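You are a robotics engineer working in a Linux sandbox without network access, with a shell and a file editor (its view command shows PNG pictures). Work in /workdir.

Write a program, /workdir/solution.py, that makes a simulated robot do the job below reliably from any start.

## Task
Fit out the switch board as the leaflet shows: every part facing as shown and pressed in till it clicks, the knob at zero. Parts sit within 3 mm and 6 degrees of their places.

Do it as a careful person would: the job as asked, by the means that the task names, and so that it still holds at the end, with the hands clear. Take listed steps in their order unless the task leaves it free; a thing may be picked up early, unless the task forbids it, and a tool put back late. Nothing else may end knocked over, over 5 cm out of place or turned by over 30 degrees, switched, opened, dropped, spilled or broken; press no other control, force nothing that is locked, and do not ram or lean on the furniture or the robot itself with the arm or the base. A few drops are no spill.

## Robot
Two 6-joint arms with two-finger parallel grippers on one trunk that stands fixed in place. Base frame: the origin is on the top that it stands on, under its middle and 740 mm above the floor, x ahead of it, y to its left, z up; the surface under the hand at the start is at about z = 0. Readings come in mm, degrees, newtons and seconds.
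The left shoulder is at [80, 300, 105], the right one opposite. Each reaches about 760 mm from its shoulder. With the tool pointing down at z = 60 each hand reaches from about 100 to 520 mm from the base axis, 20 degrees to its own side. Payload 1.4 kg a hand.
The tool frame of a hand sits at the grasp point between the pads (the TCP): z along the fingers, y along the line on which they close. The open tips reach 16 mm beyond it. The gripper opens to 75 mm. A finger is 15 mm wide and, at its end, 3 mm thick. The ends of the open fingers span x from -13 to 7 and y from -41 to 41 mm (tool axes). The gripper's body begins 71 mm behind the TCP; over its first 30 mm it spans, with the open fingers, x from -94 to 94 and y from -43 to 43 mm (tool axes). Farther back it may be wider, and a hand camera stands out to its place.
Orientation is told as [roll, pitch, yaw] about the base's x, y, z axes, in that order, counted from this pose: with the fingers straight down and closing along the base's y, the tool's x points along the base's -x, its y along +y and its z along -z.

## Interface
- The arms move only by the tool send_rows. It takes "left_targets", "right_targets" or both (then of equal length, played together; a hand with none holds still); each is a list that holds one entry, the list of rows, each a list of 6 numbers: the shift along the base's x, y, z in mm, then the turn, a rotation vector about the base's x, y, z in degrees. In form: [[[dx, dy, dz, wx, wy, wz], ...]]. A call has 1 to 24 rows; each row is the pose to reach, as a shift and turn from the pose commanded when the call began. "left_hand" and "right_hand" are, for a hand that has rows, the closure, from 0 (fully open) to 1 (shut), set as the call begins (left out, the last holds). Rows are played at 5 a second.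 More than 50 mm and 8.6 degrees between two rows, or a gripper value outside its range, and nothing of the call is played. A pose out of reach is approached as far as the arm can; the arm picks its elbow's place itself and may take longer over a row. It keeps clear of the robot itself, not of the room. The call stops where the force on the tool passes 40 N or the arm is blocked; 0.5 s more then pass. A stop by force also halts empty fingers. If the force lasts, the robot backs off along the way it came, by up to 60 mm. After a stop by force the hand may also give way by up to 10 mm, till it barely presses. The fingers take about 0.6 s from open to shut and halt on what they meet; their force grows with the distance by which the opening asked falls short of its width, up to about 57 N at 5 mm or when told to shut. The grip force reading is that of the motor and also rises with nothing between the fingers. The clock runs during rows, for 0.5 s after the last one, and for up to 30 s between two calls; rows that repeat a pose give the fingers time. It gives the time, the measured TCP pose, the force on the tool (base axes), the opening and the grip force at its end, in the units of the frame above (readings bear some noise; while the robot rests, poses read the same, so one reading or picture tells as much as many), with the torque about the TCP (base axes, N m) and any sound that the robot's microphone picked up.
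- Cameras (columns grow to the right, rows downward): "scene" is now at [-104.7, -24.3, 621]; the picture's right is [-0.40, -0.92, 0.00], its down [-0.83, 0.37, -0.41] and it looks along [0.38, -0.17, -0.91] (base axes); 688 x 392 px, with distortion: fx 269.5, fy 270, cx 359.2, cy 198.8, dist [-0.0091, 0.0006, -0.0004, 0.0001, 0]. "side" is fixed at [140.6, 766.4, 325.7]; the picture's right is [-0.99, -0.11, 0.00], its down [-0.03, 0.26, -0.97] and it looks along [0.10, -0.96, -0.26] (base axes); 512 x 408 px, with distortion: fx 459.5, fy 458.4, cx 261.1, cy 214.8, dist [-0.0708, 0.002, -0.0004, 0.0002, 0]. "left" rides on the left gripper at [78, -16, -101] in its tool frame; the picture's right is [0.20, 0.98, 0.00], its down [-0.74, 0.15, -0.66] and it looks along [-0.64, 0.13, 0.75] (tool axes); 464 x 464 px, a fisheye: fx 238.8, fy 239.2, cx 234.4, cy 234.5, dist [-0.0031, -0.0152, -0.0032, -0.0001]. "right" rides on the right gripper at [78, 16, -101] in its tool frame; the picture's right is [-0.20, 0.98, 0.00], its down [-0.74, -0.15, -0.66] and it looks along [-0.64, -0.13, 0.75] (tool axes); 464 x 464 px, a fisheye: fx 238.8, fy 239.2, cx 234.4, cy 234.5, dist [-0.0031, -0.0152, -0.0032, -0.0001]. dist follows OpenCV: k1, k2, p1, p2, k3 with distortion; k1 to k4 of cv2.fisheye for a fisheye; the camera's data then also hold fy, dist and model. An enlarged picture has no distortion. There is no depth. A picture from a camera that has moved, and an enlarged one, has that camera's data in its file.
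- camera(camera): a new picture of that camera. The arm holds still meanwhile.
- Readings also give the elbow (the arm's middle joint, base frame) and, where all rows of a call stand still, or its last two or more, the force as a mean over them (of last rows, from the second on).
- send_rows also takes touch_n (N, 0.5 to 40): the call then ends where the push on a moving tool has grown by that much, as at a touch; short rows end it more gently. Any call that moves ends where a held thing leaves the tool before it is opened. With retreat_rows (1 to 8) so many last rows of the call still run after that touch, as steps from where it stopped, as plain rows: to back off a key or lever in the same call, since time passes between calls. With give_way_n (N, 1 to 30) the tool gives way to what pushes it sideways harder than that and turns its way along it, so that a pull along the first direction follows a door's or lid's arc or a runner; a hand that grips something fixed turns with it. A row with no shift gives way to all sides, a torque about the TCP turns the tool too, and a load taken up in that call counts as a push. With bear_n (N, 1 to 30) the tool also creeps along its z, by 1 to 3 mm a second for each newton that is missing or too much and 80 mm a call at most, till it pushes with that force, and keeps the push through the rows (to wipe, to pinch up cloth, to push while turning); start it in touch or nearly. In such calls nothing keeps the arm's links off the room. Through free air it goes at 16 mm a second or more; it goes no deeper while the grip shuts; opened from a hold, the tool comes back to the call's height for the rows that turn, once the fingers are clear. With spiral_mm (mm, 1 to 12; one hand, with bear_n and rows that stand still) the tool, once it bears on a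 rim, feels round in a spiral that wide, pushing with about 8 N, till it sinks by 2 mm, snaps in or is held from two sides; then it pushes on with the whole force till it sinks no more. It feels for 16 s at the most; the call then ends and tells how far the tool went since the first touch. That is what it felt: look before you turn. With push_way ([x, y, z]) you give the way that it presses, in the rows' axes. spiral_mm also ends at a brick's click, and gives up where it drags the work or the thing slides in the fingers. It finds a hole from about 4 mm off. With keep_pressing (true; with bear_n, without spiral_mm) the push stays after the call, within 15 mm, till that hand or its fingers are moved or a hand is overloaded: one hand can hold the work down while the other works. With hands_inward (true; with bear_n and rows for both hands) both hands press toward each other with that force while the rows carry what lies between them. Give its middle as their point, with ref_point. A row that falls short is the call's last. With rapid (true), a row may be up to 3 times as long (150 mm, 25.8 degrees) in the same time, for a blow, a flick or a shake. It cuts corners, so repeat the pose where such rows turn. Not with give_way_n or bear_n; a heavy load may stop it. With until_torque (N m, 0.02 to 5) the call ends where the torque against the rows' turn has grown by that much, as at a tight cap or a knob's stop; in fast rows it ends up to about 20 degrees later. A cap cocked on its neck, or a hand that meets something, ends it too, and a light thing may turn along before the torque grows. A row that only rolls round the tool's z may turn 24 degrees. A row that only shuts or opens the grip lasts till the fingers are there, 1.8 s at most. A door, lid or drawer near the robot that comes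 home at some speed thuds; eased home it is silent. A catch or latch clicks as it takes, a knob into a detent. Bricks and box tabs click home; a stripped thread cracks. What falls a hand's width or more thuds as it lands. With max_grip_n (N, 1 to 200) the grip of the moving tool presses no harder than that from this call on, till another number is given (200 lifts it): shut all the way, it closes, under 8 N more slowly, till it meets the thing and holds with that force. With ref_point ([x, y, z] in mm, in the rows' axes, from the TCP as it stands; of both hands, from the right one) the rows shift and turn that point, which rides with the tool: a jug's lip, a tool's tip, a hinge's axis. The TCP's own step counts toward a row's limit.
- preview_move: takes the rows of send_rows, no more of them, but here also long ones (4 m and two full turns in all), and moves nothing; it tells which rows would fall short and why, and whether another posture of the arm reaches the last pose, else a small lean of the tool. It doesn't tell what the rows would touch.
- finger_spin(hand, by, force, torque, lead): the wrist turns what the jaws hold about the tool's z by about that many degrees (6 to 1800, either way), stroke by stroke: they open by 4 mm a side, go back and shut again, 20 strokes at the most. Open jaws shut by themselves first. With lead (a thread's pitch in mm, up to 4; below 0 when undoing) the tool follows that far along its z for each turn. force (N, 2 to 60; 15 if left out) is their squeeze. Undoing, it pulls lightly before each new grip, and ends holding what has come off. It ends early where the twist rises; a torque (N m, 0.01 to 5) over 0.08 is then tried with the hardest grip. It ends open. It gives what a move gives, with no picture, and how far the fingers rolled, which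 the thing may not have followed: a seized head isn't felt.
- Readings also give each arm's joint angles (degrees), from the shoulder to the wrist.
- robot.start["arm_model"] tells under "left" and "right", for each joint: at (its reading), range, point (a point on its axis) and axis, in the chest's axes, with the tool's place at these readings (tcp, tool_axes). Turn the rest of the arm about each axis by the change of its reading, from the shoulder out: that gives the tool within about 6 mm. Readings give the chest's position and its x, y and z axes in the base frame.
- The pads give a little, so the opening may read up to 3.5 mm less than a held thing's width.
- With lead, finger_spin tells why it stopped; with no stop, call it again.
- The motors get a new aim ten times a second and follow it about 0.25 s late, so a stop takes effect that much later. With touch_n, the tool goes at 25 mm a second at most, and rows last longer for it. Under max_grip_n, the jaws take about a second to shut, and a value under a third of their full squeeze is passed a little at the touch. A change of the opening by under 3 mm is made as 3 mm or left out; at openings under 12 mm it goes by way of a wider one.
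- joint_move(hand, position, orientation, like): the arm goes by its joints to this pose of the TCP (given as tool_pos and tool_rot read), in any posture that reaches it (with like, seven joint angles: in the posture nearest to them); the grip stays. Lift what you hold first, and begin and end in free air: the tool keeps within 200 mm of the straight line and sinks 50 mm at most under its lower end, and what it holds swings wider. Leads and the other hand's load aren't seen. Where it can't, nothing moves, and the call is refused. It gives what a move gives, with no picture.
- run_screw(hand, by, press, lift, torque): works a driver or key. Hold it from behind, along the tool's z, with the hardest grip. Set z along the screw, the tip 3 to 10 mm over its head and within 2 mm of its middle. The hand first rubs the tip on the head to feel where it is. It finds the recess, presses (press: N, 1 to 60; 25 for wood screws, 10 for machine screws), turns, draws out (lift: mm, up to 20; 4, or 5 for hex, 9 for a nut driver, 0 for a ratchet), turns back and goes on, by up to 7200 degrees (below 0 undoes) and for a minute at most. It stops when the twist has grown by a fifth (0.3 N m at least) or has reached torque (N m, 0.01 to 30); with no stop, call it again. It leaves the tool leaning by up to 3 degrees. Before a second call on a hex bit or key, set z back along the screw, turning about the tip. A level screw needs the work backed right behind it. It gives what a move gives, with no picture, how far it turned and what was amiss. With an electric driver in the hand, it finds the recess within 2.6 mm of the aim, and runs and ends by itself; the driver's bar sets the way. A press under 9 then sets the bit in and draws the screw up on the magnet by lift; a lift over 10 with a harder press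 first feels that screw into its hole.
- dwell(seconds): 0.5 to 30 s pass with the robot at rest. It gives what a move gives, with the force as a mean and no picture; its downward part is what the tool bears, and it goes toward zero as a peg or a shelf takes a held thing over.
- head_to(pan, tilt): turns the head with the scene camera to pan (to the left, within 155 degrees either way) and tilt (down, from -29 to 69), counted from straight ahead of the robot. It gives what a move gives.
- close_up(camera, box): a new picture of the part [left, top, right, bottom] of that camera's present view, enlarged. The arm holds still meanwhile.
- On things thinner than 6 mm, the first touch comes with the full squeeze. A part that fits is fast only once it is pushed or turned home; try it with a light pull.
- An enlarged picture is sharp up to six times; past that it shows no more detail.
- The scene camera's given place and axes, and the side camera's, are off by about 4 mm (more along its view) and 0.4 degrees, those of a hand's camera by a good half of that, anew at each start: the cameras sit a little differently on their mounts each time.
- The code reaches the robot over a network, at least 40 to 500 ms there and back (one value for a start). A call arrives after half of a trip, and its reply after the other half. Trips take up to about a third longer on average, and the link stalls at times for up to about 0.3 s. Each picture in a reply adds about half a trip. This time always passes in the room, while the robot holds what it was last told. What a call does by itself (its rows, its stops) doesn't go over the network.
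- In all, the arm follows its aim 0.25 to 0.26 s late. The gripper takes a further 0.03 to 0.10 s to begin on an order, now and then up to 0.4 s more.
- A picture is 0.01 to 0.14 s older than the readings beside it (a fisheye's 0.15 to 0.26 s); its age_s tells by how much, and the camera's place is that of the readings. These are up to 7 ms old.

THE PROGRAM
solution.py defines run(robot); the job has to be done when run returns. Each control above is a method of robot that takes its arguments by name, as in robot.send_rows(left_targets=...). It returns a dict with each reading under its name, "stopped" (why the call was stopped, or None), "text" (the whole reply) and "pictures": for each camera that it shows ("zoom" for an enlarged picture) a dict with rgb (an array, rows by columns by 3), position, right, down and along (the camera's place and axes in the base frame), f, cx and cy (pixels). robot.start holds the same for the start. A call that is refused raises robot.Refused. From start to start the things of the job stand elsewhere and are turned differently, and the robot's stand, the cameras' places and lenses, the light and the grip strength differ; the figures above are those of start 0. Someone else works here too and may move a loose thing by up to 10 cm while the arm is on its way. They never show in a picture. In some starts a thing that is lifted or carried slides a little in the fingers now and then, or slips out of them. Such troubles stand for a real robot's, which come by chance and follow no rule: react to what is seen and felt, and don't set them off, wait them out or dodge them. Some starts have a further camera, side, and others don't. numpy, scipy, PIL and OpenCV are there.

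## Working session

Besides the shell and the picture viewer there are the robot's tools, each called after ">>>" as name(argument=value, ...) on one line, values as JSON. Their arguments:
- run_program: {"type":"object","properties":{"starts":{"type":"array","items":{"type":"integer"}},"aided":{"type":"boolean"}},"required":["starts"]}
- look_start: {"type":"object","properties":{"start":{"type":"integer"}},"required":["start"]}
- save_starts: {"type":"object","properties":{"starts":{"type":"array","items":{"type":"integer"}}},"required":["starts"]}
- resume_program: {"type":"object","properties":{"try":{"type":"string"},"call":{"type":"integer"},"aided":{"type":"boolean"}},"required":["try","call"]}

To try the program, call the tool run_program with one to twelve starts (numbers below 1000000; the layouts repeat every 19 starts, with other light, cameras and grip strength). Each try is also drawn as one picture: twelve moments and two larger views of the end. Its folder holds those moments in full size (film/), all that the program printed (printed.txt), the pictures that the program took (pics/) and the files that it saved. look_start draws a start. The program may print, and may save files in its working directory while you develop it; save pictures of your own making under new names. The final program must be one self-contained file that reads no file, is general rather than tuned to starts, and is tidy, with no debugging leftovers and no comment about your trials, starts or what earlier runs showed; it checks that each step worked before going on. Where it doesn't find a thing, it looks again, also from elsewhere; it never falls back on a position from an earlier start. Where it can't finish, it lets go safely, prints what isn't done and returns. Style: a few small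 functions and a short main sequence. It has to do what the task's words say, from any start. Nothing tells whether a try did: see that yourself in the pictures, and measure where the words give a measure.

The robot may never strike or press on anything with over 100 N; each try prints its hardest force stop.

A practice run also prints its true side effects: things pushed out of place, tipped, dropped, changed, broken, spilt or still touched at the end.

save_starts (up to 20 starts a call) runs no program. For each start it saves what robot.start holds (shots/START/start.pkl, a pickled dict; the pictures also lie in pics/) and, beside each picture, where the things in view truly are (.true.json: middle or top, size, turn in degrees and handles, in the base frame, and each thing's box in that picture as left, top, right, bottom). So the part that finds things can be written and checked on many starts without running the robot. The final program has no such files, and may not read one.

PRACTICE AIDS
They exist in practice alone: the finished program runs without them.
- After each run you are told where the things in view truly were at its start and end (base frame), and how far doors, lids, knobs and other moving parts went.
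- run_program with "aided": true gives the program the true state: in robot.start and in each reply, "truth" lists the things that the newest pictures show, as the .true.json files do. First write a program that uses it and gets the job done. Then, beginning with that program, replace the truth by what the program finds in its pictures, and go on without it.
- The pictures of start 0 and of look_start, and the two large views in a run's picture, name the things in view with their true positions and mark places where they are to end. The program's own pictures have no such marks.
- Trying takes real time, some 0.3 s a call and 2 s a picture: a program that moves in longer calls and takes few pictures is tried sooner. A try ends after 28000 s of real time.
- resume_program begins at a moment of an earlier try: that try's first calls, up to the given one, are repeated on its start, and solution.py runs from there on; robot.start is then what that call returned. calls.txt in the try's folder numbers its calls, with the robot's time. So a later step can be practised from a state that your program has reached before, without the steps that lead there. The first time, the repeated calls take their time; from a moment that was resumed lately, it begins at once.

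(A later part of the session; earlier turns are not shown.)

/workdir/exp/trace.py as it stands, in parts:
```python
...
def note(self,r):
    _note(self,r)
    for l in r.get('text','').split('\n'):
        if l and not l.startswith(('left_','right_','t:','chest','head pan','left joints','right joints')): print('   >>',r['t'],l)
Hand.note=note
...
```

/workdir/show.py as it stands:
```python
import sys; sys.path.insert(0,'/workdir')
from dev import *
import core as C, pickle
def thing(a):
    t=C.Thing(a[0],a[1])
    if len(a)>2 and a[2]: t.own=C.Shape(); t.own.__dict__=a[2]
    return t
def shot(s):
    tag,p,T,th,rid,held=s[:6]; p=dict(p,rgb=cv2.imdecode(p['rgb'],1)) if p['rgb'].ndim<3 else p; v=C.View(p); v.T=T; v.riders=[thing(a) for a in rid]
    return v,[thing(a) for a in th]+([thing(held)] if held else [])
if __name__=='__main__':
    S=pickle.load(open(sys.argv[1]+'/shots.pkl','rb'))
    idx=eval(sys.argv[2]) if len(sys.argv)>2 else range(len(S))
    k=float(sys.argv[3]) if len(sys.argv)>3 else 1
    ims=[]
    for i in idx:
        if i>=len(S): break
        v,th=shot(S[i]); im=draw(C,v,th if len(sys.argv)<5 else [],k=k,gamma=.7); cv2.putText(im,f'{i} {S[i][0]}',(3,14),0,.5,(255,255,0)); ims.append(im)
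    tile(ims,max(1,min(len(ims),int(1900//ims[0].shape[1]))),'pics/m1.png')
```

>>> run_program(starts=[7,0,26], aided=true)

```text
start 7: the program ran to its end; ended at 962 s after 630 calls; force stops 0; side effects: none; picture: runs/014_start7/film.png
truly, at the start (base frame, mm): surface box middle [340.0, -20.0, 19.0], turned -90.0 degrees; switch module middle [440.0, 333.0, 23.0], turned -90.0 degrees; switch module middle [440.0, 289.0, 23.0], turned -90.0 degrees; switch module middle [440.0, 245.0, 23.0], turned -90.0 degrees; switch module middle [440.0, 201.0, 23.0], turned -90.0 degrees; switch module middle [440.0, 157.0, 23.0], turned -90.0 degrees; fan regulator module middle [360.0, 201.0, 26.0], turned -90.0 degrees; socket module middle [360.0, 325.0, 21.0], turned -90.0 degrees; fuse module middle [280.0, 291.0, 21.0], turned -90.0 degrees; pilot lamp module middle [280.0, 335.0, 22.0], turned -90.0 degrees; geyser switch module middle [360.0, 263.0, 23.0], turned -90.0 degrees; cover plate middle [347.0, -334.0, 28.0], turned -91.0 degrees; regulator knob middle [465.0, -335.0, 13.0], turned -91.0 degrees; fuse carrier middle [280.0, 245.0, 21.0], turned -90.0 degrees; night lamp middle [280.0, 175.0, 32.0], turned -90.0 degrees; module tray middle [360.0, 245.0, 11.0], turned -90.0 degrees
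truly, at the end (base frame, mm): surface box middle [339.0, -18.0, 19.0], turned -90.0 degrees; switch module middle [305.0, -74.0, 33.0], turned -90.0 degrees; switch module middle [373.0, -29.0, 33.0], turned -90.0 degrees; switch module middle [373.0, -7.0, 33.0], turned -90.0 degrees; switch module middle [373.0, 16.0, 33.0], turned -90.0 degrees; switch module middle [373.0, 38.0, 33.0], turned -90.0 degrees; fan regulator module middle [373.0, -63.0, 36.0], turned -90.0 degrees; socket module middle [305.0, -41.0, 31.0], turned -89.0 degrees; fuse module middle [305.0, 38.0, 31.0], turned -90.0 degrees; pilot lamp module middle [305.0, 16.0, 32.0], turned -90.0 degrees; geyser switch module middle [305.0, -7.0, 33.0], turned -90.0 degrees; cover plate middle [339.0, -18.0, 42.0], turned -90.0 degrees; regulator knob middle [373.0, -63.0, 56.0], turned -89.0 degrees; fuse carrier middle [305.0, 38.0, 48.0], turned -90.0 degrees; night lamp middle [304.0, -41.0, 59.0], turned -87.0 degrees; cover plate tray middle [367.0, -334.0, 12.0], turned -91.0 degrees
 #266 look 0.73 [ 0.11 -0.23  1.94 -0.08 -0.2  -0.01]
    #267 examine 0.39 [-0.09 -0.26 -0.18  0.32 -0.27  0.14] cam [-0.21  0.16  0.13] sq [ 0.26 -0.18  0.49]
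   in [  0.59  -0.52 -12.36   0.97   0.28   0.14] [ 0.9 -0.6 10.3]
    #268 look 0.72 [ 0.43 -0.22 -1.36 -0.13  0.05  0.06]
    #269 examine 0.37 [-1.09 -0.08 -0.26  0.18 -2.46 -0.05] cam [-0.24  0.19  0.04] sq [ 0.18 -0.02  0.44]
   align [ 0.39  0.56  0.3   2.57 -0.44  0.02]
    #270 look 0.69 [ 0.57 -0.05  0.36 -0.19 -0.06  0.02]
    #271 examine 0.39 [ 0.68  0.16  0.46 -0.19  1.72 -0.08] cam [-0.18  0.13  0.02] sq [ 0.34 -0.21  0.36]
   align [-0.13 -0.71  0.3  -1.69  0.18 -0.04]
    #272 look 0.73 [-0.87 -1.   -0.01  0.14 -0.06 -0.2 ]
    #273 examine 0.4 [ 0.7  -0.05 -0.02  0.03  1.38  0.1 ] cam [-0.26  0.17  0.07] sq [ 0.29 -0.16  0.47]
   in [  1.99  -2.04 -11.92  -1.12   0.86   0.02] [ 3.2 -5.1  6.5]
    #274 look 0.72 [ 1.04  0.37 -0.83 -0.09 -0.02  0.24]
    #275 examine 0.35 [ 0.21 -0.6  -1.59  0.29 -1.21  0.1 ] cam [-0.26  0.19  0.06] sq [-0.31  0.12  0.57]
   align [-0.52 -1.75  0.06  1.3  -0.23 -0.21]
    #276 look 0.69 [ 0.12 -0.34 -0.04 -0.16 -0.03 -0.02]
    #277 examine 0.33 [-1.52  0.36  0.8  -0.04 -2.1  -0.24] cam [-0.18  0.11  0.01] sq [0.05 0.06 0.34]
   align [-0.78  1.52 -0.    2.22  0.05 -0.1 ]
    #278 look 0.69 [ 0.55 -0.09  0.16 -0.06 -0.01 -0.  ]
    #279 examine 0.39 [ 0.57  0.29  0.81 -0.28  1.89  0.05] cam [-0.21  0.14  0.03] sq [ 0.34 -0.21  0.38]
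   align [-0.19  0.31  0.48 -2.06  0.11 -0.05]
    #280 look 0.7 [ 0.47 -0.06  0.05 -0.1   0.01  0.08]
    #281 examine 0.37 [ 0.43 -0.19 -0.24  0.28  0.64  0.  ] cam [-0.17  0.12  0.04] sq [0.15 0.08 0.39]
   align [ 0.65  0.16  0.18 -0.58 -0.2  -0.07]
    #282 look 0.73 [-0.53 -0.58  0.28  0.21 -0.18 -0.1 ]
    #283 examine 0.4 [ 0.3   0.15  0.26 -0.26  0.85  0.11] cam [-0.25  0.17  0.09] sq [ 0.3  -0.18  0.5 ]
   in [  1.68  -1.64 -11.98  -0.52   0.8   -0.06] [ 3.3 -5.5  5.8]
    #284 look 0.72 [ 0.39 -0.06 -0.65 -0.21  0.05  0.05]
    #285 examine 0.41 [-0.9   0.02 -0.18 -0.03 -1.93 -0.02] cam [-0.23  0.17  0.03] sq [ 0.32 -0.23  0.47]
   align [-0.21 -0.09  0.39  1.77 -0.04  0.17]
    #286 look 0.72 [ 1.29 -0.02  1.56 -0.16 -0.12  0.17]
    #287 examine 0.35 [ 1.61 -0.52 -1.19  0.23  1.89 -0.04] cam [-0.16  0.16  0.13] sq [-0.2   0.02  0.44]
   in [ -0.15  -2.46 -12.85  -1.     0.21  -0.66] [ 2.  -0.5  9.3]
MISHAP the lamp doesn't go in
.
.
.
.
.
.
.
.
.
.
.
.
.
.
.
.
.
.
.
.
.
.
.
.
.
.
.
.
.
.
.
.
.
.
.
.
.
.
.
.

start 0: the program ran to its end; ended at 926 s after 663 calls; force stops 1, the hardest at 43 N; side effects: none; picture: runs/014_start0/film.png
truly, at the start (base frame, mm): surface box middle [304.0, -138.0, 19.0], turned -93.0 degrees; switch module middle [390.0, 233.0, 23.0], turned -90.0 degrees; switch module middle [390.0, 189.0, 23.0], turned -90.0 degrees; switch module middle [390.0, 145.0, 23.0], turned -90.0 degrees; switch module middle [390.0, 101.0, 23.0], turned -90.0 degrees; switch module middle [390.0, 57.0, 23.0], turned -90.0 degrees; fan regulator module middle [310.0, 101.0, 26.0], turned -90.0 degrees; socket module middle [310.0, 225.0, 21.0], turned -90.0 degrees; fuse module middle [230.0, 191.0, 21.0], turned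 -90.0 degrees; pilot lamp module middle [230.0, 235.0, 22.0], turned -90.0 degrees; geyser switch module middle [310.0, 163.0, 23.0], turned -90.0 degrees; cover plate middle [290.0, -394.0, 28.0], turned -86.0 degrees; regulator knob middle [408.0, -386.0, 13.0], turned -86.0 degrees; fuse carrier middle [230.0, 145.0, 21.0], turned -90.0 degrees; night lamp middle [230.0, 75.0, 32.0], turned -90.0 degrees; cover plate tray middle [310.0, -392.0, 12.0], turned -86.0 degrees
truly, at the end (base frame, mm): surface box middle [304.0, -137.0, 19.0], turned -92.0 degrees; switch module middle [267.0, -191.0, 33.0], turned -92.0 degrees; switch module middle [337.0, -149.0, 33.0], turned -92.0 degrees; switch module middle [338.0, -127.0, 33.0], turned -92.0 degrees; switch module middle [339.0, -104.0, 33.0], turned -92.0 degrees; switch module middle [340.0, -82.0, 33.0], turned -92.0 degrees; fan regulator module middle [336.0, -183.0, 36.0], turned -92.0 degrees; socket module middle [269.0, -158.0, 31.0], turned -92.0 degrees; fuse module middle [272.0, -79.0, 31.0], turned -93.0 degrees; pilot lamp module middle [271.0, -101.0, 32.0], turned -92.0 degrees; geyser switch module middle [270.0, -124.0, 33.0], turned -92.0 degrees; cover plate middle [303.0, -136.0, 51.0], turned -92.0 degrees; regulator knob middle [336.0, -183.0, 56.0], turned -94.0 degrees; fuse carrier middle [225.0, -55.0, 64.0], turned -167.0 degrees; night lamp middle [269.0, -158.0, 58.0], turned -91.0 degrees; cover plate tray middle [310.0, -392.0, 12.0], turned -86.0 degrees
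8 examine 0.33 [-0.88  0.19 -0.62 -0.28 -2.29 -0.08] cam [ 0.14  0.05 -0.16] sq [1.48 1.04 0.74]
   align [ 1.51 -0.32  0.99 -2.15 -0.24  0.03]
   >> 893.4 stops so far: 1, the hardest at 43 N
    #279 look 0.42 [ 0.2   2.44 -2.    0.17 -0.62 -0.12]
    #280 examine 0.35 [ 0.11  0.03 -0.09  0.23  0.18 -0.05] cam [ 0.01 -0.01 -0.14] sq [1.51 1.27 0.68]
   align [-1.65 -2.04  3.92  0.31  1.06  0.11]
   >> 896.3 stops so far: 1, the hardest at 43 N
    #281 look 0.41 [-0.22  0.44  0.46 -0.14 -0.09 -0.23]
    #282 examine 0.39 [-5.57 -1.13  5.79 -1.06 -5.28 -0.44] cam [ 0.05  0.09 -0.32] sq [0.39 0.16 0.31]
   align [-0.86 -4.16 12.32 -4.69 -1.27 -0.78]
   >> 899.4 stops so far: 1, the hardest at 43 N
    #283 look 0.43 [-0.56 -0.03  1.06  0.13  0.46 -0.02]
    #284 examine 0.36 [ 1.12 -0.03 -1.66 -0.27  0.55 -0.18] cam [ 0.09 -0.11 -0.38] sq [ 0.36 -0.11  0.13]
   align [ 1.51  1.24  1.76  0.9  -0.89  0.02]
   >> 902.2 stops so far: 1, the hardest at 43 N
    #285 look 0.43 [-0.45 -0.41  0.01  0.09  0.21  0.09]
    #286 examine 0.35 [ 0.19  0.06  0.7  -0.06  3.4   0.11] cam [ 0.37  0.05 -0.09] sq [ 0.42 -0.15  0.24]
   align [ 0.44 -0.66  3.39  3.25 -0.21 -0.05]
   >> 905.2 stops so far: 1, the hardest at 43 N
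    #287 look 0.42 [-0.32  0.06 -0.15  0.23  0.17 -0.  ]
    #288 examine 0.27 [ 0.73  0.49 -2.63  0.83 -1.03  0.05] cam [ 0.35  0.07 -0.05] sq [0.9  0.67 0.29]
   align [ 0.12  1.26 -0.21 -0.97  0.84 -0.04]
   >> 908.2 stops so far: 1, the hardest at 43 N
    #289 look 0.42 [-0.27 -0.43  0.16  0.02  0.21 -0.12]
    #290 examine 0.29 [ 0.4   0.07 -0.18  0.    0.47  0.18] cam [ 0.15  0.15 -0.06] sq [0.98 0.68 0.47]
   align [-0.4   0.3   0.58  0.54  0.01  0.32]
   >> 910.8 stops so far: 1, the hardest at 43 N
    #291 look 0.44 [-0.57  1.79  0.34 -0.05  0.07 -0.05]
    #292 examine 0.41 [-1.61 -0.57  4.64 -0.7  -0.83 -0.29] cam [ 0.11  0.07 -0.16] sq [ 0.41 -0.03  0.19]
   in [ 0.19 -3.43  2.91 -0.75 -0.87 -0.99] [-1.4  0.7  4.6]
   >> 913.3 heard: snap
   >> 913.3 stops so far: 1, the hardest at 43 N
   push 10 [ 0.12 -1.94  2.27 -0.32 -0.5  -1.1 ] [-0.6  0.7 11. ]
   >> 915.1 stops so far: 1, the hardest at 43 N
   >> 916.6 stops so far: 1, the hardest at 43 N
   >> 918.5 stops so far: 1, the hardest at 43 N
  clicked 1
    #293 look 0.42 [ 0.84  1.54 -0.69  0.52 -0.06  0.13]
   >> 924.3 stops so far: 1, the hardest at 43 N
   >> 926.1 stops so far: 1, the hardest at 43 N
.
.
.
.
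.
.
.
.
.
.
.
.
.
.
.
.
.
.
.
.
.
.
.
.
.
.
.
.
.
.
.
.
.
.
.
.
.
.
.
.

start 26: the program ran to its end; ended at 919 s after 626 calls; force stops 0; side effects: none; picture: runs/014_start26/film.png
truly, at the start (base frame, mm): surface box middle [340.0, -20.0, 19.0], turned -90.0 degrees; switch module middle [440.0, 333.0, 23.0], turned -90.0 degrees; switch module middle [440.0, 289.0, 23.0], turned -90.0 degrees; switch module middle [440.0, 245.0, 23.0], turned -90.0 degrees; switch module middle [440.0, 201.0, 23.0], turned -90.0 degrees; switch module middle [440.0, 157.0, 23.0], turned -90.0 degrees; fan regulator module middle [360.0, 201.0, 26.0], turned -90.0 degrees; socket module middle [360.0, 325.0, 21.0], turned -90.0 degrees; fuse module middle [280.0, 291.0, 21.0], turned -90.0 degrees; pilot lamp module middle [280.0, 335.0, 22.0], turned -90.0 degrees; geyser switch module middle [360.0, 263.0, 23.0], turned -90.0 degrees; cover plate middle [347.0, -334.0, 28.0], turned -91.0 degrees; regulator knob middle [465.0, -335.0, 13.0], turned -91.0 degrees; fuse carrier middle [280.0, 245.0, 21.0], turned -90.0 degrees; night lamp middle [280.0, 175.0, 32.0], turned -90.0 degrees; module tray middle [360.0, 245.0, 11.0], turned -90.0 degrees
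truly, at the end (base frame, mm): surface box middle [332.0, -12.0, 19.0], turned -90.0 degrees; switch module middle [298.0, -68.0, 33.0], turned -90.0 degrees; switch module middle [366.0, -24.0, 33.0], turned -90.0 degrees; switch module middle [366.0, -1.0, 33.0], turned -90.0 degrees; switch module middle [366.0, 21.0, 33.0], turned -90.0 degrees; switch module middle [367.0, 44.0, 33.0], turned -90.0 degrees; fan regulator module middle [366.0, -58.0, 36.0], turned -90.0 degrees; socket module middle [298.0, -35.0, 31.0], turned -90.0 degrees; fuse module middle [299.0, 44.0, 31.0], turned -90.0 degrees; pilot lamp module middle [298.0, 22.0, 32.0], turned -90.0 degrees; geyser switch module middle [298.0, -1.0, 33.0], turned -90.0 degrees; cover plate middle [332.0, -12.0, 42.0], turned -90.0 degrees; regulator knob middle [366.0, -58.0, 56.0], turned -90.0 degrees; fuse carrier middle [299.0, 45.0, 57.0], turned -91.0 degrees; night lamp middle [298.0, -35.0, 58.0], turned -90.0 degrees; cover plate tray middle [367.0, -334.0, 12.0], turned -91.0 degrees
4 -0.01  0.07 -0.13  1.01  0.09] cam [-0.05 -0.03 -0.14] sq [-0.63 -0.53 -0.22]
   align [-0.76 -0.53  0.54 -0.77  0.28  0.19]
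    #264 look 0.63 [0.11 0.1  0.15 0.02 0.02 0.08]
    #265 examine 0.27 [-0.4   0.39  1.81  0.39  1.08  0.08] cam [-0.07 -0.01 -0.09] sq [-0.24 -0.14 -0.13]
   align [-0.53  1.43  2.22 -1.06 -0.27  0.19]
    #266 look 0.62 [ 0.06 -0.27  0.15 -0.01 -0.04  0.01]
    #267 examine 0.31 [-1.18  0.45  1.37  0.13 -1.06  0.09] cam [ 0.06 -0.22 -0.07] sq [ 0.22 -0.01 -0.04]
   align [ 0.33  1.55  0.94  1.08 -0.09  0.14]
    #268 look 0.63 [0.12 0.21 0.18 0.06 0.11 0.07]
    #269 examine 0.33 [ 0.78 -0.15  0.13  0.2   1.66 -0.02] cam [-0.03  0.02 -0.16] sq [ 0.06  0.19 -0.07]
   align [-0.24 -0.94 -1.41 -1.66 -0.08  0.13]
    #270 look 0.61 [ 0.25  0.    0.2  -0.01  0.06  0.1 ]
    #271 examine 0.32 [ 0.02  0.03 -0.04 -0.09  0.05  0.13] cam [-0.11  0.08 -0.17] sq [0.09 0.1  0.07]
   align [-0.33 -0.61 -1.54  0.04  0.21  0.1 ]
    #272 look 0.61 [ 0.32 -0.83  1.82  0.25 -0.25  0.05]
    #273 examine 0.36 [-0.03  0.2   0.22 -0.27  0.   -0.05] cam [-0.14  0.12  0.05] sq [ 0.3  -0.17  0.02]
   in [  0.44  -1.57 -12.25   0.03   0.53  -0.37] [ 0.  -0.8 11. ]
    #274 look 0.62 [ 0.46 -0.02 -1.73 -0.11  0.1   0.28]
    #275 examine 0.33 [ 0.05 -0.15 -0.17  0.24  0.05 -0.06] cam [-0.15  0.1   0.  ] sq [ 0.15  0.07 -0.04]
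   align [-0.13  0.11  3.32 -0.07 -0.67  0.02]
    #276 look 0.62 [ 0.58 -0.33 -0.12  0.03  0.1   0.1 ]
    #277 examine 0.37 [-0.19  0.19  0.06 -0.27 -0.35 -0.03] cam [-0.16  0.16  0.  ] sq [ 0.34 -0.2  -0.07]
   in [  0.16  -0.4  -12.62   1.2    0.54  -0.38] [ 4.3 -5.2  6.4]
    #278 look 0.62 [ 0.07  0.07 -0.08 -0.1  -0.01  0.07]
    #279 examine 0.31 [ 0.22 -0.33 -0.13  0.45  0.3   0.15] cam [-0.12  0.06 -0.14] sq [0.01 0.25 0.09]
   align [-0.71 -0.46 -0.37 -0.1  -0.36  0.27]
    #280 look 0.62 [ 0.42 -0.27 -0.67  0.05 -0.05 -0.13]
    #281 examine 0.37 [ 0.08  0.18  0.04 -0.27  0.43 -0.19] cam [-0.13  0.1  -0.03] sq [ 0.2  -0.03 -0.11]
   in [ 0.67  1.44 -0.58 -0.4   0.11 -0.38] [ 5.5 -6.8  2.1]
   push 10 [ 1.95 -1.23  2.47 -0.9  -0.3  -0.24] [ 2.8 -4.5 12. ]
   push 15 [ 2.98 -1.46  3.3  -1.1  -0.49 -0.18] [ 2.5 -3.9 15.8]
   push 20 [ 4.54 -2.91  5.63 -1.4  -0.79  0.01] [ 1.8 -5.  20.2]
   >> 907.7 heard: snap
   push 25 [ 7.82 -6.15  7.16 -2.3  -1.47  0.1 ] [ 1.4 -6.4 24.5]
  clicked 1
    #282 look 0.57 [ 3.34 -6.14  0.07 -0.17 -0.25  0.28]
.
.
.
.
.
.
.
.
.
.
.
.
.
.
.
.
.
.
.
.
.
.
.
.
.
.
.
.
.
.
.
.
.
.
.
.
.
.
.
.
```

```bash
cd /workdir && sed -i "s/print('.\\\\n'\*40)/print(' '*3300+'.')/" exp/trace.py && sed -i "s/'left joints','right joints'/'left joints','right joints','stops so far'/" exp/trace.py && tail -3 exp/trace.py && grep -v '^    #' runs/014_start7/printed.txt | awk '/^cover/{exit} {print}' | cut -c1-100 | head -150
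```

```text
    try: _run(robot)
    finally:
        pickle.dump(SHOTS,open('shots.pkl','wb')); print(' '*3300+'.')
['box', 'switch', 'switch', 'switch', 'switch', 'switch', 'regulator', 'socket', 'fuse', 'pilot', 'g
switch -2.5 1
  hand left 14.0 180.0
   match 0.77 208
   align [ 0.29 -3.22  1.59  0.27  0.16 -0.42]
   align [ 0.01  1.58  0.07 -0.04  0.28 -0.01]
   match 0.62 204
   down [ 0.31  1.37 -2.13 -0.13  0.16  0.28]
   width 43.5
   align [ 0.58 -2.88  3.94 -0.27 -0.31 -0.34]
   align [ 0.43 -0.54 -0.32 -0.37 -0.01 -0.01]
   in [  2.5   -1.85 -14.07   0.09  -0.01  -0.25] [ 2.8 -2.1 12.2]
   align [ 0.06  0.17  0.78 -0.32 -0.33  0.42]
   in [  1.64  -0.73 -14.23   0.25   0.31  -0.34] [ 4.3 -2.3 11.4]
   align [-0.58 -0.09  0.75  0.01 -0.13 -0.03]
   in [-0.19 -0.57  1.02 -0.06  0.15 -0.26] [ 1.  -0.5  2.1]
   align [-1.02 -1.57 -0.56  0.22  0.19 -0.11]
   push 10 [ 3.33 -2.09  1.63 -0.47 -0.46  0.17] [0.  1.  9.7]
   push 15 [ 3.86 -2.79  3.14 -0.67 -0.65  0.23] [-0.5  0.  14.5]
   >> 81.1 heard: snap
   push 20 [ 4.09 -2.41  4.73 -0.87 -0.84  0.29] [-0.5 -0.3 19.7]
  clicked 1
switch -1.5 1
  hand left 14.0 180.0
   match 0.76 208
   align [-0.6  -2.1  -0.72  0.17  0.38 -0.14]
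   align [-0.26 -0.16 -1.25 -0.01 -0.11 -0.25]
   match 0.68 204
   down [-0.4  -0.15 -0.7   0.07 -0.   -0.45]
   width 43.5
   align [ 3.1  -0.53  2.01 -0.36 -0.6   0.4 ]
   align [ 0.31  1.55  1.7  -0.15 -0.    0.19]
   align [ 0.18  1.35 -0.56  0.28  0.15 -0.07]
   align [-0.86  1.02 -0.64 -0.03  0.03 -0.18]
   align [-0.24 -1.14 -0.49  0.    0.17  0.02]
   align [ 0.55 -0.1  -0.29 -0.01 -0.03  0.01]
   in [-0.1   0.89 -1.43 -0.09 -0.17  0.05] [-0.2  0.7  2.2]
   align [-2.26 -0.    0.62 -0.13  0.11  0.01]
   push 10 [ 0.93 -3.46  1.15 -0.37 -0.36  0.03] [ 1.  -1.3 11.5]
   push 15 [ 1.93 -3.09  2.21 -0.57 -0.45  0.16] [ 1.4 -1.7 15.2]
   push 20 [ 2.55 -3.3   3.26 -0.78 -0.65  0.22] [-0.1 -1.3 18.6]
   >> 153.1 heard: snap
   push 25 [ 3.89 -4.1   6.41 -1.07 -0.93  0.3 ] [ 1.1 -1.4 23.6]
  clicked 1
switch -0.5 1
  hand left 14.0 180.0
   match 0.72 208
   align [ 0.39 -0.46 -0.43 -0.19  0.26  0.25]
   match 0.71 204
   down [-0.7  -0.13  1.    0.09  0.22 -0.78]
   width 43.5
   align [-0.74 -1.28  3.63 -0.36 -0.35 -0.27]
   align [-0.03 -1.14 -0.02 -0.08  0.1  -0.03]
   align [ 1.68 -0.6   0.57  0.21 -0.15 -0.02]
   align [-0.91 -0.47  0.39 -0.11  0.06 -0.11]
   align [-0.14  0.93  0.21  0.19  0.02 -0.05]
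   align [ 0.45 -0.27  0.09  0.08 -0.24 -0.03]
   in [-0.06 -0.47  0.14 -0.21 -0.01 -0.08] [ 3.2 -4.6  0.3]
   align [-0.94  1.88  0.37  0.2   0.01  0.07]
   push 10 [ 3.59 -2.51  3.68 -0.56 -0.92  0.05] [-4.   3.   9.4]
   push 15 [ 4.11 -2.65  4.26 -0.76 -1.12  0.11] [-2.3  0.6 14.3]
   push 20 [ 4.43 -2.97  5.51 -0.96 -1.21  0.14] [-0.6 -0.1 18. ]
   >> 221.8 heard: snap
   push 25 [ 6.46 -3.32  8.54 -1.47 -1.6   0.34] [-1.  -0.4 21.9]
  clicked 1
switch 0.5 1
  hand left 14.0 180.0
   match 0.74 208
   align [-0.25 -0.99  0.02 -0.25 -0.17 -0.12]
   match 0.72 204
   down [-0.56 -1.13 -0.17 -0.09  0.39 -0.66]
   width 43.5
   align [ 1.49 -1.26  2.11 -0.41 -0.42 -0.02]
   align [-0.42 -0.82  0.38 -0.07 -0.17 -0.04]
   align [ 0.19 -0.86  0.68 -0.25 -0.08 -0.03]
   in [ 0.09 -0.23 -3.7   0.25  0.49  0.06] [0.4 0.2 2.5]
   align [ 1.06  0.92 -0.51  0.51  0.14  0.06]
   push 10 [ 3.96 -2.34  3.51 -0.48 -0.77  0.15] [-3.1  1.2  8.8]
   push 15 [ 4.04 -2.95  4.8  -0.78 -1.07  0.13] [-1.2  0.7 13.1]
   >> 278.3 heard: snap
   push 20 [ 4.68 -2.09  6.51 -0.98 -1.27  0.28] [-1.8  0.4 18.7]
  clicked 1
switch 2.5 -1
  hand left 14.0 180.0
   match 0.72 203
   align [ 1.8   1.36 -0.02  0.04  0.18 -0.14]
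   align [-1.35 -0.84  0.3  -0.01  0.28  0.19]
   match 0.73 203
   down [-1.51 -0.92 -2.09  0.12  0.21 -0.22]
   width 43.5
   align [ 0.04 -2.35  0.21 -0.46 -0.17 -0.18]
   align [-0.16 -0.68  0.13 -0.03 -0.25 -0.05]
   in [  0.68  -1.02 -14.72   2.29   0.7   -0.75] [ 4.2 -3.7 11.4]
   align [-0.76 -0.34 -0.05 -0.2  -0.57  0.67]
   in [  0.44  -1.13 -14.66   0.63   0.78  -0.51] [ 4.8 -5.7  6.1]
   align [ 0.15 -0.76  0.59 -2.   -0.26  0.13]
   align [ 0.87  0.86  0.48 -0.08  0.11  0.08]
   align [ 0.2  -0.23 -0.97  0.13  0.11 -0.09]
   in [  1.53  -2.08 -14.32  -0.12   0.01  -0.26] [ 3.  -3.9 11.9]
   align [ 1.04 -1.33  4.   -0.51 -0.54  0.37]
   align [ 0.66  1.2  -0.6   0.24 -0.1   0.11]
   align [-1.97 -0.57 -0.43 -0.   -0.03 -0.09]
   align [ 1.06  0.17 -2.15  0.19  0.28 -0.08]
   align [ 0.2  -1.22  1.58 -0.2   0.04  0.11]
   align [-0.48  0.2   0.44 -0.08 -0.    0.1 ]
   in [ 0.3  -0.34  5.03 -0.4   0.11 -0.36] [ 2.6 -2.1  1.8]
   align [-1.12  1.7   0.83  0.35  0.01  0.05]
   push 10 [ 2.14 -3.83  3.6  -0.76 -0.65  0.15] [-3.5  3.5  8.9]
   push 15 [ 3.05 -3.64  4.35 -0.96 -0.75  0.28] [-0.9  0.2 14.8]
   push 20 [ 3.48 -3.76  5.49 -1.26 -0.84  0.3 ] [-1.8 -0.5 18.5]
   push 25 [ 4.61 -5.51  7.76 -2.06 -0.85  0.41] [ 0.7 -1.6 22.6]
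   push 30 [ 5.56 -5.99 12.36 -2.76 -1.04  0.56] [ 0.8 -4.4 26.3]
   >> 395.4 heard: snap
   push 35 [ 6.25 -5.13 14.34 -2.86 -1.04  0.76] [ 1.  -6.7 29.4]
  clicked 1
socket 1 -1
  hand left 14.0 180.0
   match 0.84 252
   align [ 1.25 -0.45 -0.9  -0.42 -0.24 -0.21]
   match 0.86 252
   down [-1.16  0.32  0.68 -0.09 -0.11  0.01]
   width 43.7
   align [-0.39 -0.33  2.06 -0.02  0.22 -0.13]
   in [ 0.05 -0.58 -3.28 -0.14 -0.03  0.09] [ 0.2 -0.2  2.8]
   align [-0.97 -0.11 -0.4   0.52  0.    0.02]
   push 10 [ 2.03 -2.79  1.25 -0.49 -0.36  0.17] [-2.9  2.3 10.5]
   push 15 [ 2.94 -2.83  2.59 -0.79 -0.57  0.32] [ 0.3 -1.1 15.6]
   >> 444.8 heard: snap
   push 20 [ 2.88 -3.17  4.13 -1.09 -0.76  0.28] [-0.2 -0.7 19.7]
  clicked 1
regulator 2 1
  hand left 14.0 180.0
   match 0.85 218
   align [-0.65 -2.   -0.64  0.23  0.26 -0.5 ]
   align [-0.82 -1.16  1.5  -0.22 -0.2   0.03]
   match 0.82 220
   down [-1.34  1.45  0.76  0.1   0.22  0.82]
   width 43.5
   align [ 1.51 -1.21  3.4  -0.71 -0.6  -0.04]
   align [ 0.75  1.41  1.27 -0.02 -0.21  0.08]
   align [ 1.99  0.5   0.95 -0.47  0.08  0.05]
   align [ 1.   -0.48 -0.69  0.14 -0.09  0.06]
   align [-0.2  -0.3  -2.58  0.07  0.26 -0.01]
   in [-0.5   0.67  2.34 -0.06 -0.07 -0.01] [ 7.5 -7.9  2. ]
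   align [-0.16  0.66  0.14  0.01 -0.17  0.08]
   push 10 [ 2.45 -2.17  3.38 -0.38 -0.61  0.06] [-2.4  3.5  8.1]
   push 15 [ 2.4  -2.38  4.51 -0.57 -0.81  0.11] [-0.2 -0.8 14. ]
   >> 511.0 heard: snap
   push 20 [ 3.29 -2.14  6.66 -0.78 -0.9   0.14] [ 0.9 -0.7 18. ]
  clicked 1
```

```bash
cd /workdir && for s in 7 0 26; do echo == $s; sed -n '/^cover/,/^carrier/p' runs/014_start$s/printed.txt | grep -v 'stops so far' | cut -c1-120 | head -70; done
```

```text
== 7
cover 0 0
  hand right 14.0 -7.016709298534875e-15
    #200 look 0.74 [ 0.98 -0.72  3.21 -1.04 -2.42 -2.13]
   match 0.73 545
    #201 look 0.73 [ 0.11 -0.64  0.44  0.76 -0.3  -0.15]
   align [ 2.04  0.91  2.18 -0.81 -0.11  0.37]
    #202 look 0.75 [ 0.    0.18  0.03  0.06 -0.07  0.03]
   align [ 0.04  0.36  1.8   0.26 -0.16  0.18]
   match 0.74 481
    #203 look 0.76 [-0.12 -0.13  0.17 -0.21  0.12  0.05]
   down [ 0.43  0.32  0.06  0.27 -0.06 -0.11]
   width 20.5
    #204 examine 0.54 [ 0.86  0.12 -0.05  0.88  1.33  0.31] cam [-0.  0.  0.] sq [0.12 0.89 0.3 ]
    #205 look 0.75 [-2.69 -1.42  0.49  0.55  0.81  0.32]
    #206 look 0.78 [ 0.72 -0.69  0.01  0.02  0.03 -0.28]
    #207 examine 0.62 [-1.31  0.32  0.03 -1.05 -1.7  -0.32] cam [ 0.04 -0.17  0.02] sq [ 0.45 -0.17 -0.  ]
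   align [-0.31  2.99  0.19 -1.46 -0.99  0.08]
    #208 look 0.77 [ 0.08  0.15 -0.35  0.02  0.29  0.02]
    #209 examine 0.57 [ 0.08 -0.01 -0.4   0.68 -0.23 -0.26] cam [-0.04 -0.31 -0.01] sq [ 0.43  0.51 -0.26]
   align [ 1.59  3.17 -0.02  0.14  0.45 -0.27]
    #210 look 0.76 [ 0.15  0.07  0.22  0.05 -0.   -0.02]
    #211 examine 0.68 [-0.02  0.03  0.31 -0.63  0.28  0.22] cam [ 0.   -0.22  0.07] sq [ 0.46 -0.12 -0.04]
   align [-0.01  0.17 -0.48  0.27 -0.79  0.1 ]
    #212 look 0.76 [-0.51 -0.2   0.01  0.05  0.49  0.09]
    #213 examine 0.67 [ 0.01  0.05 -0.57  0.64 -0.22 -0.21] cam [-0.05 -0.17 -0.14] sq [ 0.52  0.53 -0.25]
   in [ 0.07  2.08 -2.98 -0.12  0.48  0.02] [6.  3.9 2. ]
    #214 look 0.69 [ 0.45 -0.16  0.87 -0.04 -0.03  0.53]
   align [-2.9  -1.96 -3.24 -0.61  0.57  0.08]
    #215 look 0.68 [ 0.24 -0.08  0.04  0.01 -0.02  0.08]
   align [ 0.27 -0.08 -0.61 -0.14  0.12  0.02]
   push 10 [ 1.06  0.92  0.17  0.05 -0.41  0.02] [ 0.3  0.3 11.5]
   push 15 [ 2.46  1.5   1.14  0.26 -0.7  -0.04] [ 1.2  1.3 16.9]
   push 20 [ 3.67  2.78  2.5   0.56 -0.99 -0.01] [ 1.6  1.6 20.2]
   >> 748.2 heard: snap
   push 25 [ 4.38  2.99  5.69  0.96 -1.36 -0.1 ] [ 1.7 -0.3 23.7]
  clicked 1
    #216 look 0.69 [-0.71  0.37 -0.91 -0.46  0.21  0.29]
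carrier -2.5 -1
== 0
cover 0 0
  hand right 1.9999999999999472 -7.0167092985348775e-15
    #183 look 0.83 [-3.46  0.06  0.05 -0.46  0.01 -1.78]
   match 0.84 513
    #184 look 0.85 [ 1.31  2.18 -0.17 -0.13 -0.36  0.63]
   align [-1.57 -2.15 -0.3   0.02  0.32 -0.63]
    #185 look 0.84 [ 0.12 -0.43  0.25 -0.03 -0.06  0.02]
   align [-0.03  0.46 -0.48 -0.05  0.18 -0.03]
   match 0.85 437
    #186 look 0.84 [-0.1  -0.02  0.17 -0.21  0.04 -0.06]
   down [-0.41  0.51  0.24 -0.05 -0.07  0.3 ]
   width 20.8
    #187 examine 0.84 [-0.43  0.46 -1.04  0.72  0.   -0.52] cam [ 0. -0.  0.] sq [ 0.46  0.72 -0.52]
    #188 look 0.77 [-1.01 -2.38 -0.27 -0.19 -0.51  0.92]
    #189 look 0.82 [-0.15 -0.54  0.32  0.16  0.31 -0.66]
    #190 examine 0.71 [ 0.22 -0.1   0.4   0.3   0.6   0.17] cam [ 0.15  0.01 -0.16] sq [ 0.36  1.02 -0.36]
   align [ 0.18 -0.67  1.15  0.55 -0.03  1.35]
    #191 look 0.82 [-0.69  1.01  0.29 -0.19 -0.12  0.28]
    #192 examine 0.87 [-0.44  0.22 -0.35 -1.55 -0.94 -0.24] cam [ 0.02 -0.1  -0.08] sq [ 0.58 -0.53 -0.59]
   in [ 1.93 -0.83 -3.02 -0.67 -1.67 -0.14] [-0.2  2.   6.1]
    #193 look 0.59 [-0.42 -0.86 -0.05  0.16  0.25  0.33]
   align [-1.47  0.28 -0.19 -0.18 -0.15  0.06]
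   push 10 [-0.84 -0.81 -6.77  0.03  0.35  0.08] [ 2.5  1.9 18.5]
   push 15 [-0.82 -0.52 -6.38 -0.17  0.56  0.07] [ 1.4  0.5 24. ]
   push 20 [ 0.21  0.95 -4.2  -0.17  0.37  0.15] [-0.7 -0.2 27.2]
   push 25 [ 0.82  0.83 -1.51  0.02  0.07  0.14] [-0.7 -0.6 30.1]
   push 30 [ 0.92  0.72 -1.21 -0.08 -0.03  0.13] [-1.2 -0.2 35.2]
   push 35 [ 1.32 -0.1  -0.8  -0.18 -0.13  0.03] [-2.5 -1.6 39.4]
   >> 704.1 stopped in row 3 (right hand): the force on the tool passed its limit at 43 N (the readings are from after t
   push 40 [-2.46 -0.39 -7.87 -0.76  1.28  0.02] [-0.4  0.   1. ]
  clicked 0
    #194 look 0.56 [ 0.9   0.71 -1.14  0.29 -0.81  0.16]
carrier -2.5 -1
== 26
cover 0 0
  hand right 14.0 -7.016709298534875e-15
    #172 look 0.7 [-0.91  0.41  3.79  0.1  -2.76 -2.02]
   match 0.76 541
    #173 look 0.76 [ 1.09  0.2   0.18  0.06 -0.01  0.2 ]
   align [ 1.96  0.79  0.78  0.05 -0.36  0.21]
    #174 look 0.77 [-0.07  0.04 -0.06  0.03 -0.09  0.07]
   align [1.59 0.71 0.34 0.12 0.13 0.21]
   match 0.77 483
    #175 look 0.76 [ 0.24 -0.1   0.26 -0.1   0.06  0.08]
   down [-0.26  0.9   0.43  0.1  -0.05  0.2 ]
   width 20.7
    #176 examine 0.56 [1.33 0.02 0.51 1.34 1.98 0.1 ] cam [-0.  0.  0.] sq [0.02 1.35 0.08]
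    #177 look 0.69 [ 0.96 -6.56 -1.49  0.53  0.68 -0.17]
    #178 look 0.73 [ 0.43 -0.64  0.37 -0.05 -0.06 -0.37]
    #179 examine 0.58 [-0.74  0.24 -0.22 -0.61 -1.04 -0.18] cam [ 0.06 -0.27  0.12] sq [ 0.27  0.73 -0.09]
   align [ 0.27  1.45  2.59 -0.45 -0.54  0.68]
    #180 look 0.74 [-0.14  0.19  0.04  0.02  0.18  0.07]
    #181 examine 0.58 [-0.18 -0.15  0.44  0.13 -0.08 -0.06] cam [-0.03 -0.23  0.12] sq [ 0.12  0.86 -0.15]
   align [ 1.31 -0.26  1.29  0.15  0.03  0.08]
    #182 look 0.73 [ 0.03  0.23 -0.04  0.09  0.02 -0.07]
    #183 examine 0.62 [-0.64  0.42 -0.78 -1.17 -1.02 -0.07] cam [-0.04 -0.2  -0.07] sq [ 0.53 -0.31 -0.21]
   align [ 0.35  0.07  0.14 -0.84 -1.31 -0.08]
    #184 look 0.71 [-0.3  -0.66  0.46 -0.01  0.57  0.01]
    #185 examine 0.65 [ 1.07 -0.27  0.03  1.3   1.36  0.19] cam [ 0.03 -0.09 -0.26] sq [ 0.27  0.99 -0.03]
   in [-0.56  1.37 -1.36  1.23  0.95  0.51] [3.7 2.2 3.3]
    #186 look 0.64 [-0.25  0.61  1.13 -0.    0.03  0.81]
   align [-0.65  0.37 -4.45 -0.57  0.38 -0.22]
   push 10 [ 0.63  1.46 -0.42  0.16 -0.04  0.32] [-0.4  0.  11.5]
   push 15 [ 1.93  1.64  0.44  0.36 -0.33  0.26] [-2.5 -2.4 15.8]
   >> 662.9 heard: snap
   push 20 [ 2.13  1.45  1.74  0.46 -0.42  0.23] [ 0.  -1.3 20.2]
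  clicked 1
    #187 look 0.64 [-1.11  1.28 -0.4  -0.3   0.03  0.14]
carrier -2.5 -1
```

```bash
cd /workdir && python3 show.py runs/014_start7 "[200,203,204,205,210,211,212,213,214,215,216,217]" 1 raw; for s in 7 26; do echo == $s; sed -n '/^carrier/,/^lamp/p' runs/014_start$s/printed.txt | grep -v 'stops so far' | cut -c1-120 | head -80; done
```

```text
== 7
carrier -2.5 -1
  hand left 13.999999999999973 -120.00000000000001
    #217 look 0.51 [ 2.01  0.38 -3.79 -0.69 -0.34 -0.12]
   match 0.86 44
    #218 look 0.49 [ 0.74 -0.07 -1.49 -0.77  0.12 -0.16]
   align [ 0.4   1.03  1.16  0.78 -0.35  0.09]
   match 0.77 46
    #219 look 0.45 [-0.2   1.2   1.61  0.2   0.04 -0.07]
   down [-0.3   0.17 -1.55 -0.08 -0.21  0.01]
   width 15.7
    #220 examine 0.97 [-1.7   0.24  1.24  0.16 -0.88 -0.08] cam [-0.41 -0.52 -0.48] sq [ 0.24  0.17 -0.04]
    #221 look 0.62 [-0.79  0.29  0.94 -0.35 -0.02 -0.11]
    #222 look 0.64 [ 1.72  1.33  0.06  0.06 -0.04  0.14]
    #223 examine 0.98 [-0.25  0.01  0.24 -0.01 -0.3  -0.01] cam [-0.06 -0.15 -0.28] sq [ 0.25  0.16 -0.04]
   align [-1.75  1.16  0.85  0.25  0.18 -0.06]
    #224 look 0.65 [ 0.18  0.48  0.3  -0.03  0.    0.02]
    #225 examine 0.98 [ 0.03  0.01 -0.01 -0.01  0.07 -0.  ] cam [-0.28  0.02 -0.18] sq [ 0.26  0.16 -0.04]
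   align [-1.2  -0.28 -2.53  0.16 -0.07 -0.08]
    #226 look 0.65 [ 0.13  0.25  0.24  0.08  0.01 -0.03]
    #227 examine 0.98 [-0.03 -0.02 -0.01  0.01 -0.1  -0.02] cam [-0.17  0.01 -0.23] sq [ 0.24  0.17 -0.04]
   align [ 0.68 -0.21  0.25 -0.15 -0.19  0.22]
    #228 look 0.64 [-0.15  0.4   0.27  0.17 -0.02 -0.12]
    #229 examine 0.9 [ 0.01 -0.01 -0.17 -0.02 -0.29 -0.  ] cam [-0.15 -0.09 -0.24] sq [ 0.23  0.15 -0.03]
   in [-0.34  0.17 -3.58  0.34  0.51 -0.15] [ 0.8 -0.1  5.6]
   push 10 [ 1.44 -1.77 -1.65 -0.17 -0.01 -0.12] [ 0.8 -2.4 12.5]
   >> 794.9 heard: snap
   push 15 [ 2.57 -2.24  3.37 -0.54 -0.49  0.03] [ 1.  -1.2 16. ]
  clicked 1
    #230 look 0.64 [-1.34 -0.02 -1.04  0.15 -0.01 -0.11]
knob 2 1
  hand right 14.000000000000027 -75.00000000000001
    #231 look 0.79 [ 1.25 -1.82  1.41  0.08 -0.33 -0.17]
   match 0.8 88
    #232 look 0.85 [ 0.3  -1.28  1.67  1.38 -0.02 -0.15]
   align [-1.39  0.17 -2.29 -1.46  0.17 -0.14]
   match 0.85 90
    #233 look 0.82 [ 0.58  0.32 -0.45  0.31  0.08  0.65]
   down [-0.38  0.06 -0.64 -0.41 -0.15 -1.36]
   width 25.7
    #234 examine 0.78 [-0.35  0.41 -0.17 -0.37  0.13 -0.81] cam [ 0. -0.  0.] sq [ 0.41 -0.16  0.04]
    #235 look 0.66 [-1.29  0.79 -0.31  0.38  0.39  0.29]
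    #236 look 0.64 [ 0.41 -1.06  0.25 -0.37 -0.26 -0.19]
    #237 examine 0.8 [ 0.03 -0.   -0.02 -0.23 -0.02 -0.35] cam [ 0.13 -0.15  0.11] sq [ 0.41 -0.29  0.07]
   align [-0.35 -0.4   0.4   0.03  0.53 -0.22]
    #238 look 0.62 [-0.45  0.32  0.24 -0.16 -0.17  0.09]
    #239 examine 0.81 [ 0.07  0.   -0.11 -0.09 -0.09 -0.23] cam [-0.14 -0.09 -0.39] sq [ 0.41 -0.33  0.08]
   in [ 0.28 -0.34 -1.08  0.22  0.39 -0.52] [-0.4  0.8  3.2]
   push 10 [ 1.21  1.52  0.68  0.46 -0.15 -0.38] [ 0.2  0.7 11.8]
   push 15 [ 2.42  1.7   1.36  0.64 -0.42 -0.46] [-1.3 -1.7 16.1]
   push 20 [ 3.72  2.48  2.4   0.75 -0.81 -0.45] [ 0.   1.1 19.6]
   >> 840.8 heard: snap
   push 25 [ 4.93  3.08  5.97  1.1  -1.33 -0.39] [ 0.4  0.4 23.4]
  clicked 1
    #240 look 0.65 [ 0.07  0.39 -0.64  0.07  0.09  0.11]
lamp 1 -1
== 26
carrier -2.5 -1
  hand left 13.999999999999973 -120.00000000000001
    #188 look 0.42 [-2.32 -0.01  2.26  0.28 -0.67  0.2 ]
   match 0.87 44
    #189 look 0.39 [ 3.37 -1.55 -5.62 -1.44 -0.19 -0.21]
   align [-4.4   2.26  6.18  1.25 -0.41  0.17]
    #190 look 0.4 [ 0.09 -0.07 -0.5  -0.14 -0.04 -0.01]
   align [-0.3  -1.51  1.9   0.36 -0.06 -0.09]
   match 0.65 46
    #191 look 0.36 [-1.21  2.09  2.74  0.5  -0.19  0.08]
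   down [ 1.01 -1.62 -3.7  -0.46  0.12 -0.17]
   width 16.1
    #192 examine 0.97 [-1.53  0.22  0.65  0.23 -1.62 -0.12] cam [-0.55  0.07 -0.35] sq [ 0.22  0.25 -0.05]
    #193 look 0.53 [ 0.36 -1.43 -0.17 -0.78 -0.12 -0.24]
    #194 look 0.57 [0.96 0.72 0.7  0.37 0.11 0.3 ]
    #195 examine 0.98 [-0.18  0.08  0.3  -0.02  0.06  0.01] cam [-0.22  0.06 -0.42] sq [ 0.3   0.22 -0.05]
   align [ 0.22 -1.43 -3.2   0.07 -0.03 -0.06]
    #196 look 0.57 [ 0.05  0.08  0.56  0.07 -0.03  0.05]
    #197 examine 0.98 [ 0.04 -0.01 -0.05 -0.01  0.05  0.  ] cam [-0.23  0.07 -0.9 ] sq [ 0.29  0.21 -0.05]
   align [ 2.03 -1.55  1.11  0.01 -0.03 -0.2 ]
    #198 look 0.55 [ 0.27  0.23  0.6   0.08 -0.02 -0.02]
    #199 examine 0.98 [ 0.01  0.04  0.04 -0.03  0.11  0.03] cam [-0.17 -0.03 -0.36] sq [ 0.33  0.17 -0.04]
   align [-0.51  3.07 -0.56  0.27  0.08 -0.14]
    #200 look 0.57 [0.29 0.11 0.11 0.15 0.06 0.08]
    #201 examine 0.98 [ 0.06  0.01 -0.04  0.01  0.11  0.02] cam [-0.19  0.03 -0.33] sq [ 0.34  0.18 -0.04]
   align [-0.8  -0.44 -1.09 -0.11 -0.26  0.3 ]
    #202 look 0.57 [ 0.09 -0.02  0.35  0.17  0.08 -0.01]
    #203 examine 0.98 [ 0.02 -0.02 -0.05  0.01 -0.03 -0.  ] cam [-0.11  0.06 -0.34] sq [ 0.32  0.19 -0.04]
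   align [ 0.91 -1.03 -0.23 -0.14  0.19  0.11]
    #204 look 0.57 [ 0.02 -0.07  0.36  0.05  0.05  0.07]
    #205 examine 0.98 [-0.05  0.02  0.08 -0.   -0.05  0.02] cam [-0.27  0.   -0.28] sq [ 0.35  0.18 -0.04]
   align [-1.21  0.05 -0.83  0.29  0.12  0.13]
    #206 look 0.58 [ 0.42  0.28  0.2   0.1   0.03 -0.09]
    #207 examine 0.98 [ 0.09 -0.01 -0.04  0.02  0.22  0.02] cam [-0.15  0.18 -0.25] sq [ 0.33  0.2  -0.04]
   align [ 0.29  0.25  0.7  -0.18 -0.4  -0.01]
    #208 look 0.58 [-0.19 -0.24  0.01  0.14  0.14 -0.04]
    #209 examine 0.98 [-0.02 -0.01 -0.1   0.01 -0.26 -0.  ] cam [-0.26 -0.03 -0.24] sq [ 0.33  0.21 -0.05]
   in [-0.99  0.28 -6.72  0.13  0.29 -0.02] [ 2.2 -2.   6. ]
    #210 look 0.58 [ 0.43  0.2   0.29  0.03 -0.03 -0.  ]
    #211 examine 0.98 [ 0.09  0.01  0.02 -0.04  0.33  0.03] cam [-0.21  0.05 -0.31] sq [ 0.33  0.17 -0.04]
   align [-0.49 -0.38  1.12 -0.33 -0.01 -0.16]
    #212 look 0.57 [ 0.31  0.34 -0.11  0.18  0.06  0.05]
    #213 examine 0.98 [-0.05 -0.   -0.01  0.04 -0.18 -0.  ] cam [-0.23 -0.   -0.27] sq [ 0.33  0.21 -0.05]
   in [-0.92  0.3  -6.44  0.26  0.52 -0.13] [ 2.9 -3.7  7.2]
    #214 look 0.58 [ 0.35  0.48  0.41  0.06  0.04 -0.04]
    #215 examine 0.98 [-0.08  0.02  0.13 -0.   -0.02  0.02] cam [-0.11 -0.15 -0.33] sq [ 0.35  0.2  -0.04]
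   align [-0.71  0.65  0.23  0.36  0.01 -0.16]
    #216 look 0.58 [0.23 0.29 0.21 0.1  0.03 0.01]
    #217 examine 0.98 [ 0.09 -0.01 -0.05  0.    0.18  0.02] cam [-0.15  0.12 -0.27] sq [ 0.34  0.19 -0.04]
   align [-0.05 -0.59 -1.16 -0.2  -0.13  0.16]
    #218 look 0.58 [-0.06 -0.09  0.77  0.21 -0.01 -0.16]
    #219 examine 0.98 [ 0.01 -0.01 -0.02  0.01  0.03  0.01] cam [-0.26  0.02 -0.25] sq [ 0.33  0.2  -0.05]
   in [  1.02  -1.9  -10.72  -0.41  -0.3    0.13] [ 1.7 -1.7 12.9]
    #220 look 0.58 [ 0.23  0.5  -0.27  0.    0.08  0.12]
    #221 examine 0.97 [ 0.02 -0.   -0.05 -0.01 -0.03  0.01] cam [-0.28  0.08 -0.53] sq [ 0.33  0.19 -0.04]
   align [-0.83 -1.07  1.35  0.14 -0.03 -0.27]
    #222 look 0.58 [ 0.34 -0.03  0.25  0.03  0.03 -0.04]
    #223 examine 0.98 [-0.06  0.02  0.09  0.01 -0.01  0.01] cam [-0.08 -0.09 -0.25] sq [ 0.35  0.19 -0.04]
   align [-1.18  0.53 -0.1   0.12 -0.03 -0.06]
    #224 look 0.58 [ 0.24  0.39  0.07  0.09  0.02 -0.01]
    #225 examine 0.98 [ 0.04 -0.02 -0.06 -0.    0.03  0.01] cam [-0.22  0.17 -0.32] sq [ 0.33  0.19 -0.04]
   align [ 2.17 -1.45 -1.1  -0.13 -0.16  0.06]
    #226 look 0.58 [-0.    0.16  0.26  0.1   0.09 -0.04]
    #227 examine 0.98 [-0.05  0.01  0.05  0.03 -0.09  0.01] cam [-0.14 -0.07 -0.29] sq [ 0.34  0.21 -0.05]
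   align [-1.3   0.39  0.98  0.17 -0.02 -0.1 ]
    #228 look 0.58 [ 0.26  0.16  0.24  0.05  0.02 -0.02]
    #229 examine 0.98 [ 0.06 -0.01 -0.06 -0.03  0.1   0.02] cam [-0.21  0.15 -0.63] sq [ 0.33  0.18 -0.04]
   align [ 0.71 -1.02 -0.72 -0.27 -0.05  0.04]
    #230 look 0.58 [ 0.27 -0.05  0.37  0.05 -0.01 -0.  ]
    #231 examine 0.98 [-0.06  0.02  0.05  0.   -0.12  0.02] cam [-0.16  0.03 -0.29] sq [ 0.35  0.18 -0.04]
   align [-0.02  0.76 -0.7   0.08  0.09  0.26]
    #232 look 0.58 [ 0.34  0.35  0.93  0.23 -0.08 -0.05]
    #233 examine 0.96 [ 0.07 -0.02 -0.08  0.01  0.08  0.02] cam [-0.22  0.04 -0.24] sq [ 0.33  0.19 -0.04]
   in [  1.15  -0.03 -10.8    0.28   0.19  -0.05] [-0.9  0.9 10.5]
    #234 look 0.57 [ 0.19  0.15 -0.12  0.03  0.11 -0.01]
    #235 examine 0.96 [ 0.04 -0.    0.01 -0.    0.14  0.03] cam [-0.24  0.14 -0.53] sq [ 0.33  0.18 -0.04]
   align [-0.18  0.43  2.09 -0.11 -0.12 -0.05]
    #236 look 0.58 [ 0.35  0.14 -0.11  0.11 -0.02 -0.03]
    #237 examine 0.91 [ 0.03 -0.02 -0.13  0.02 -0.2  -0.01] cam [-0.19 -0.03 -0.3 ] sq [ 0.3   0.2  -0.05]
   in [-0.79  0.24 -4.24  0.17  0.35 -0.07] [ 1.5 -1.7  7.6]
```

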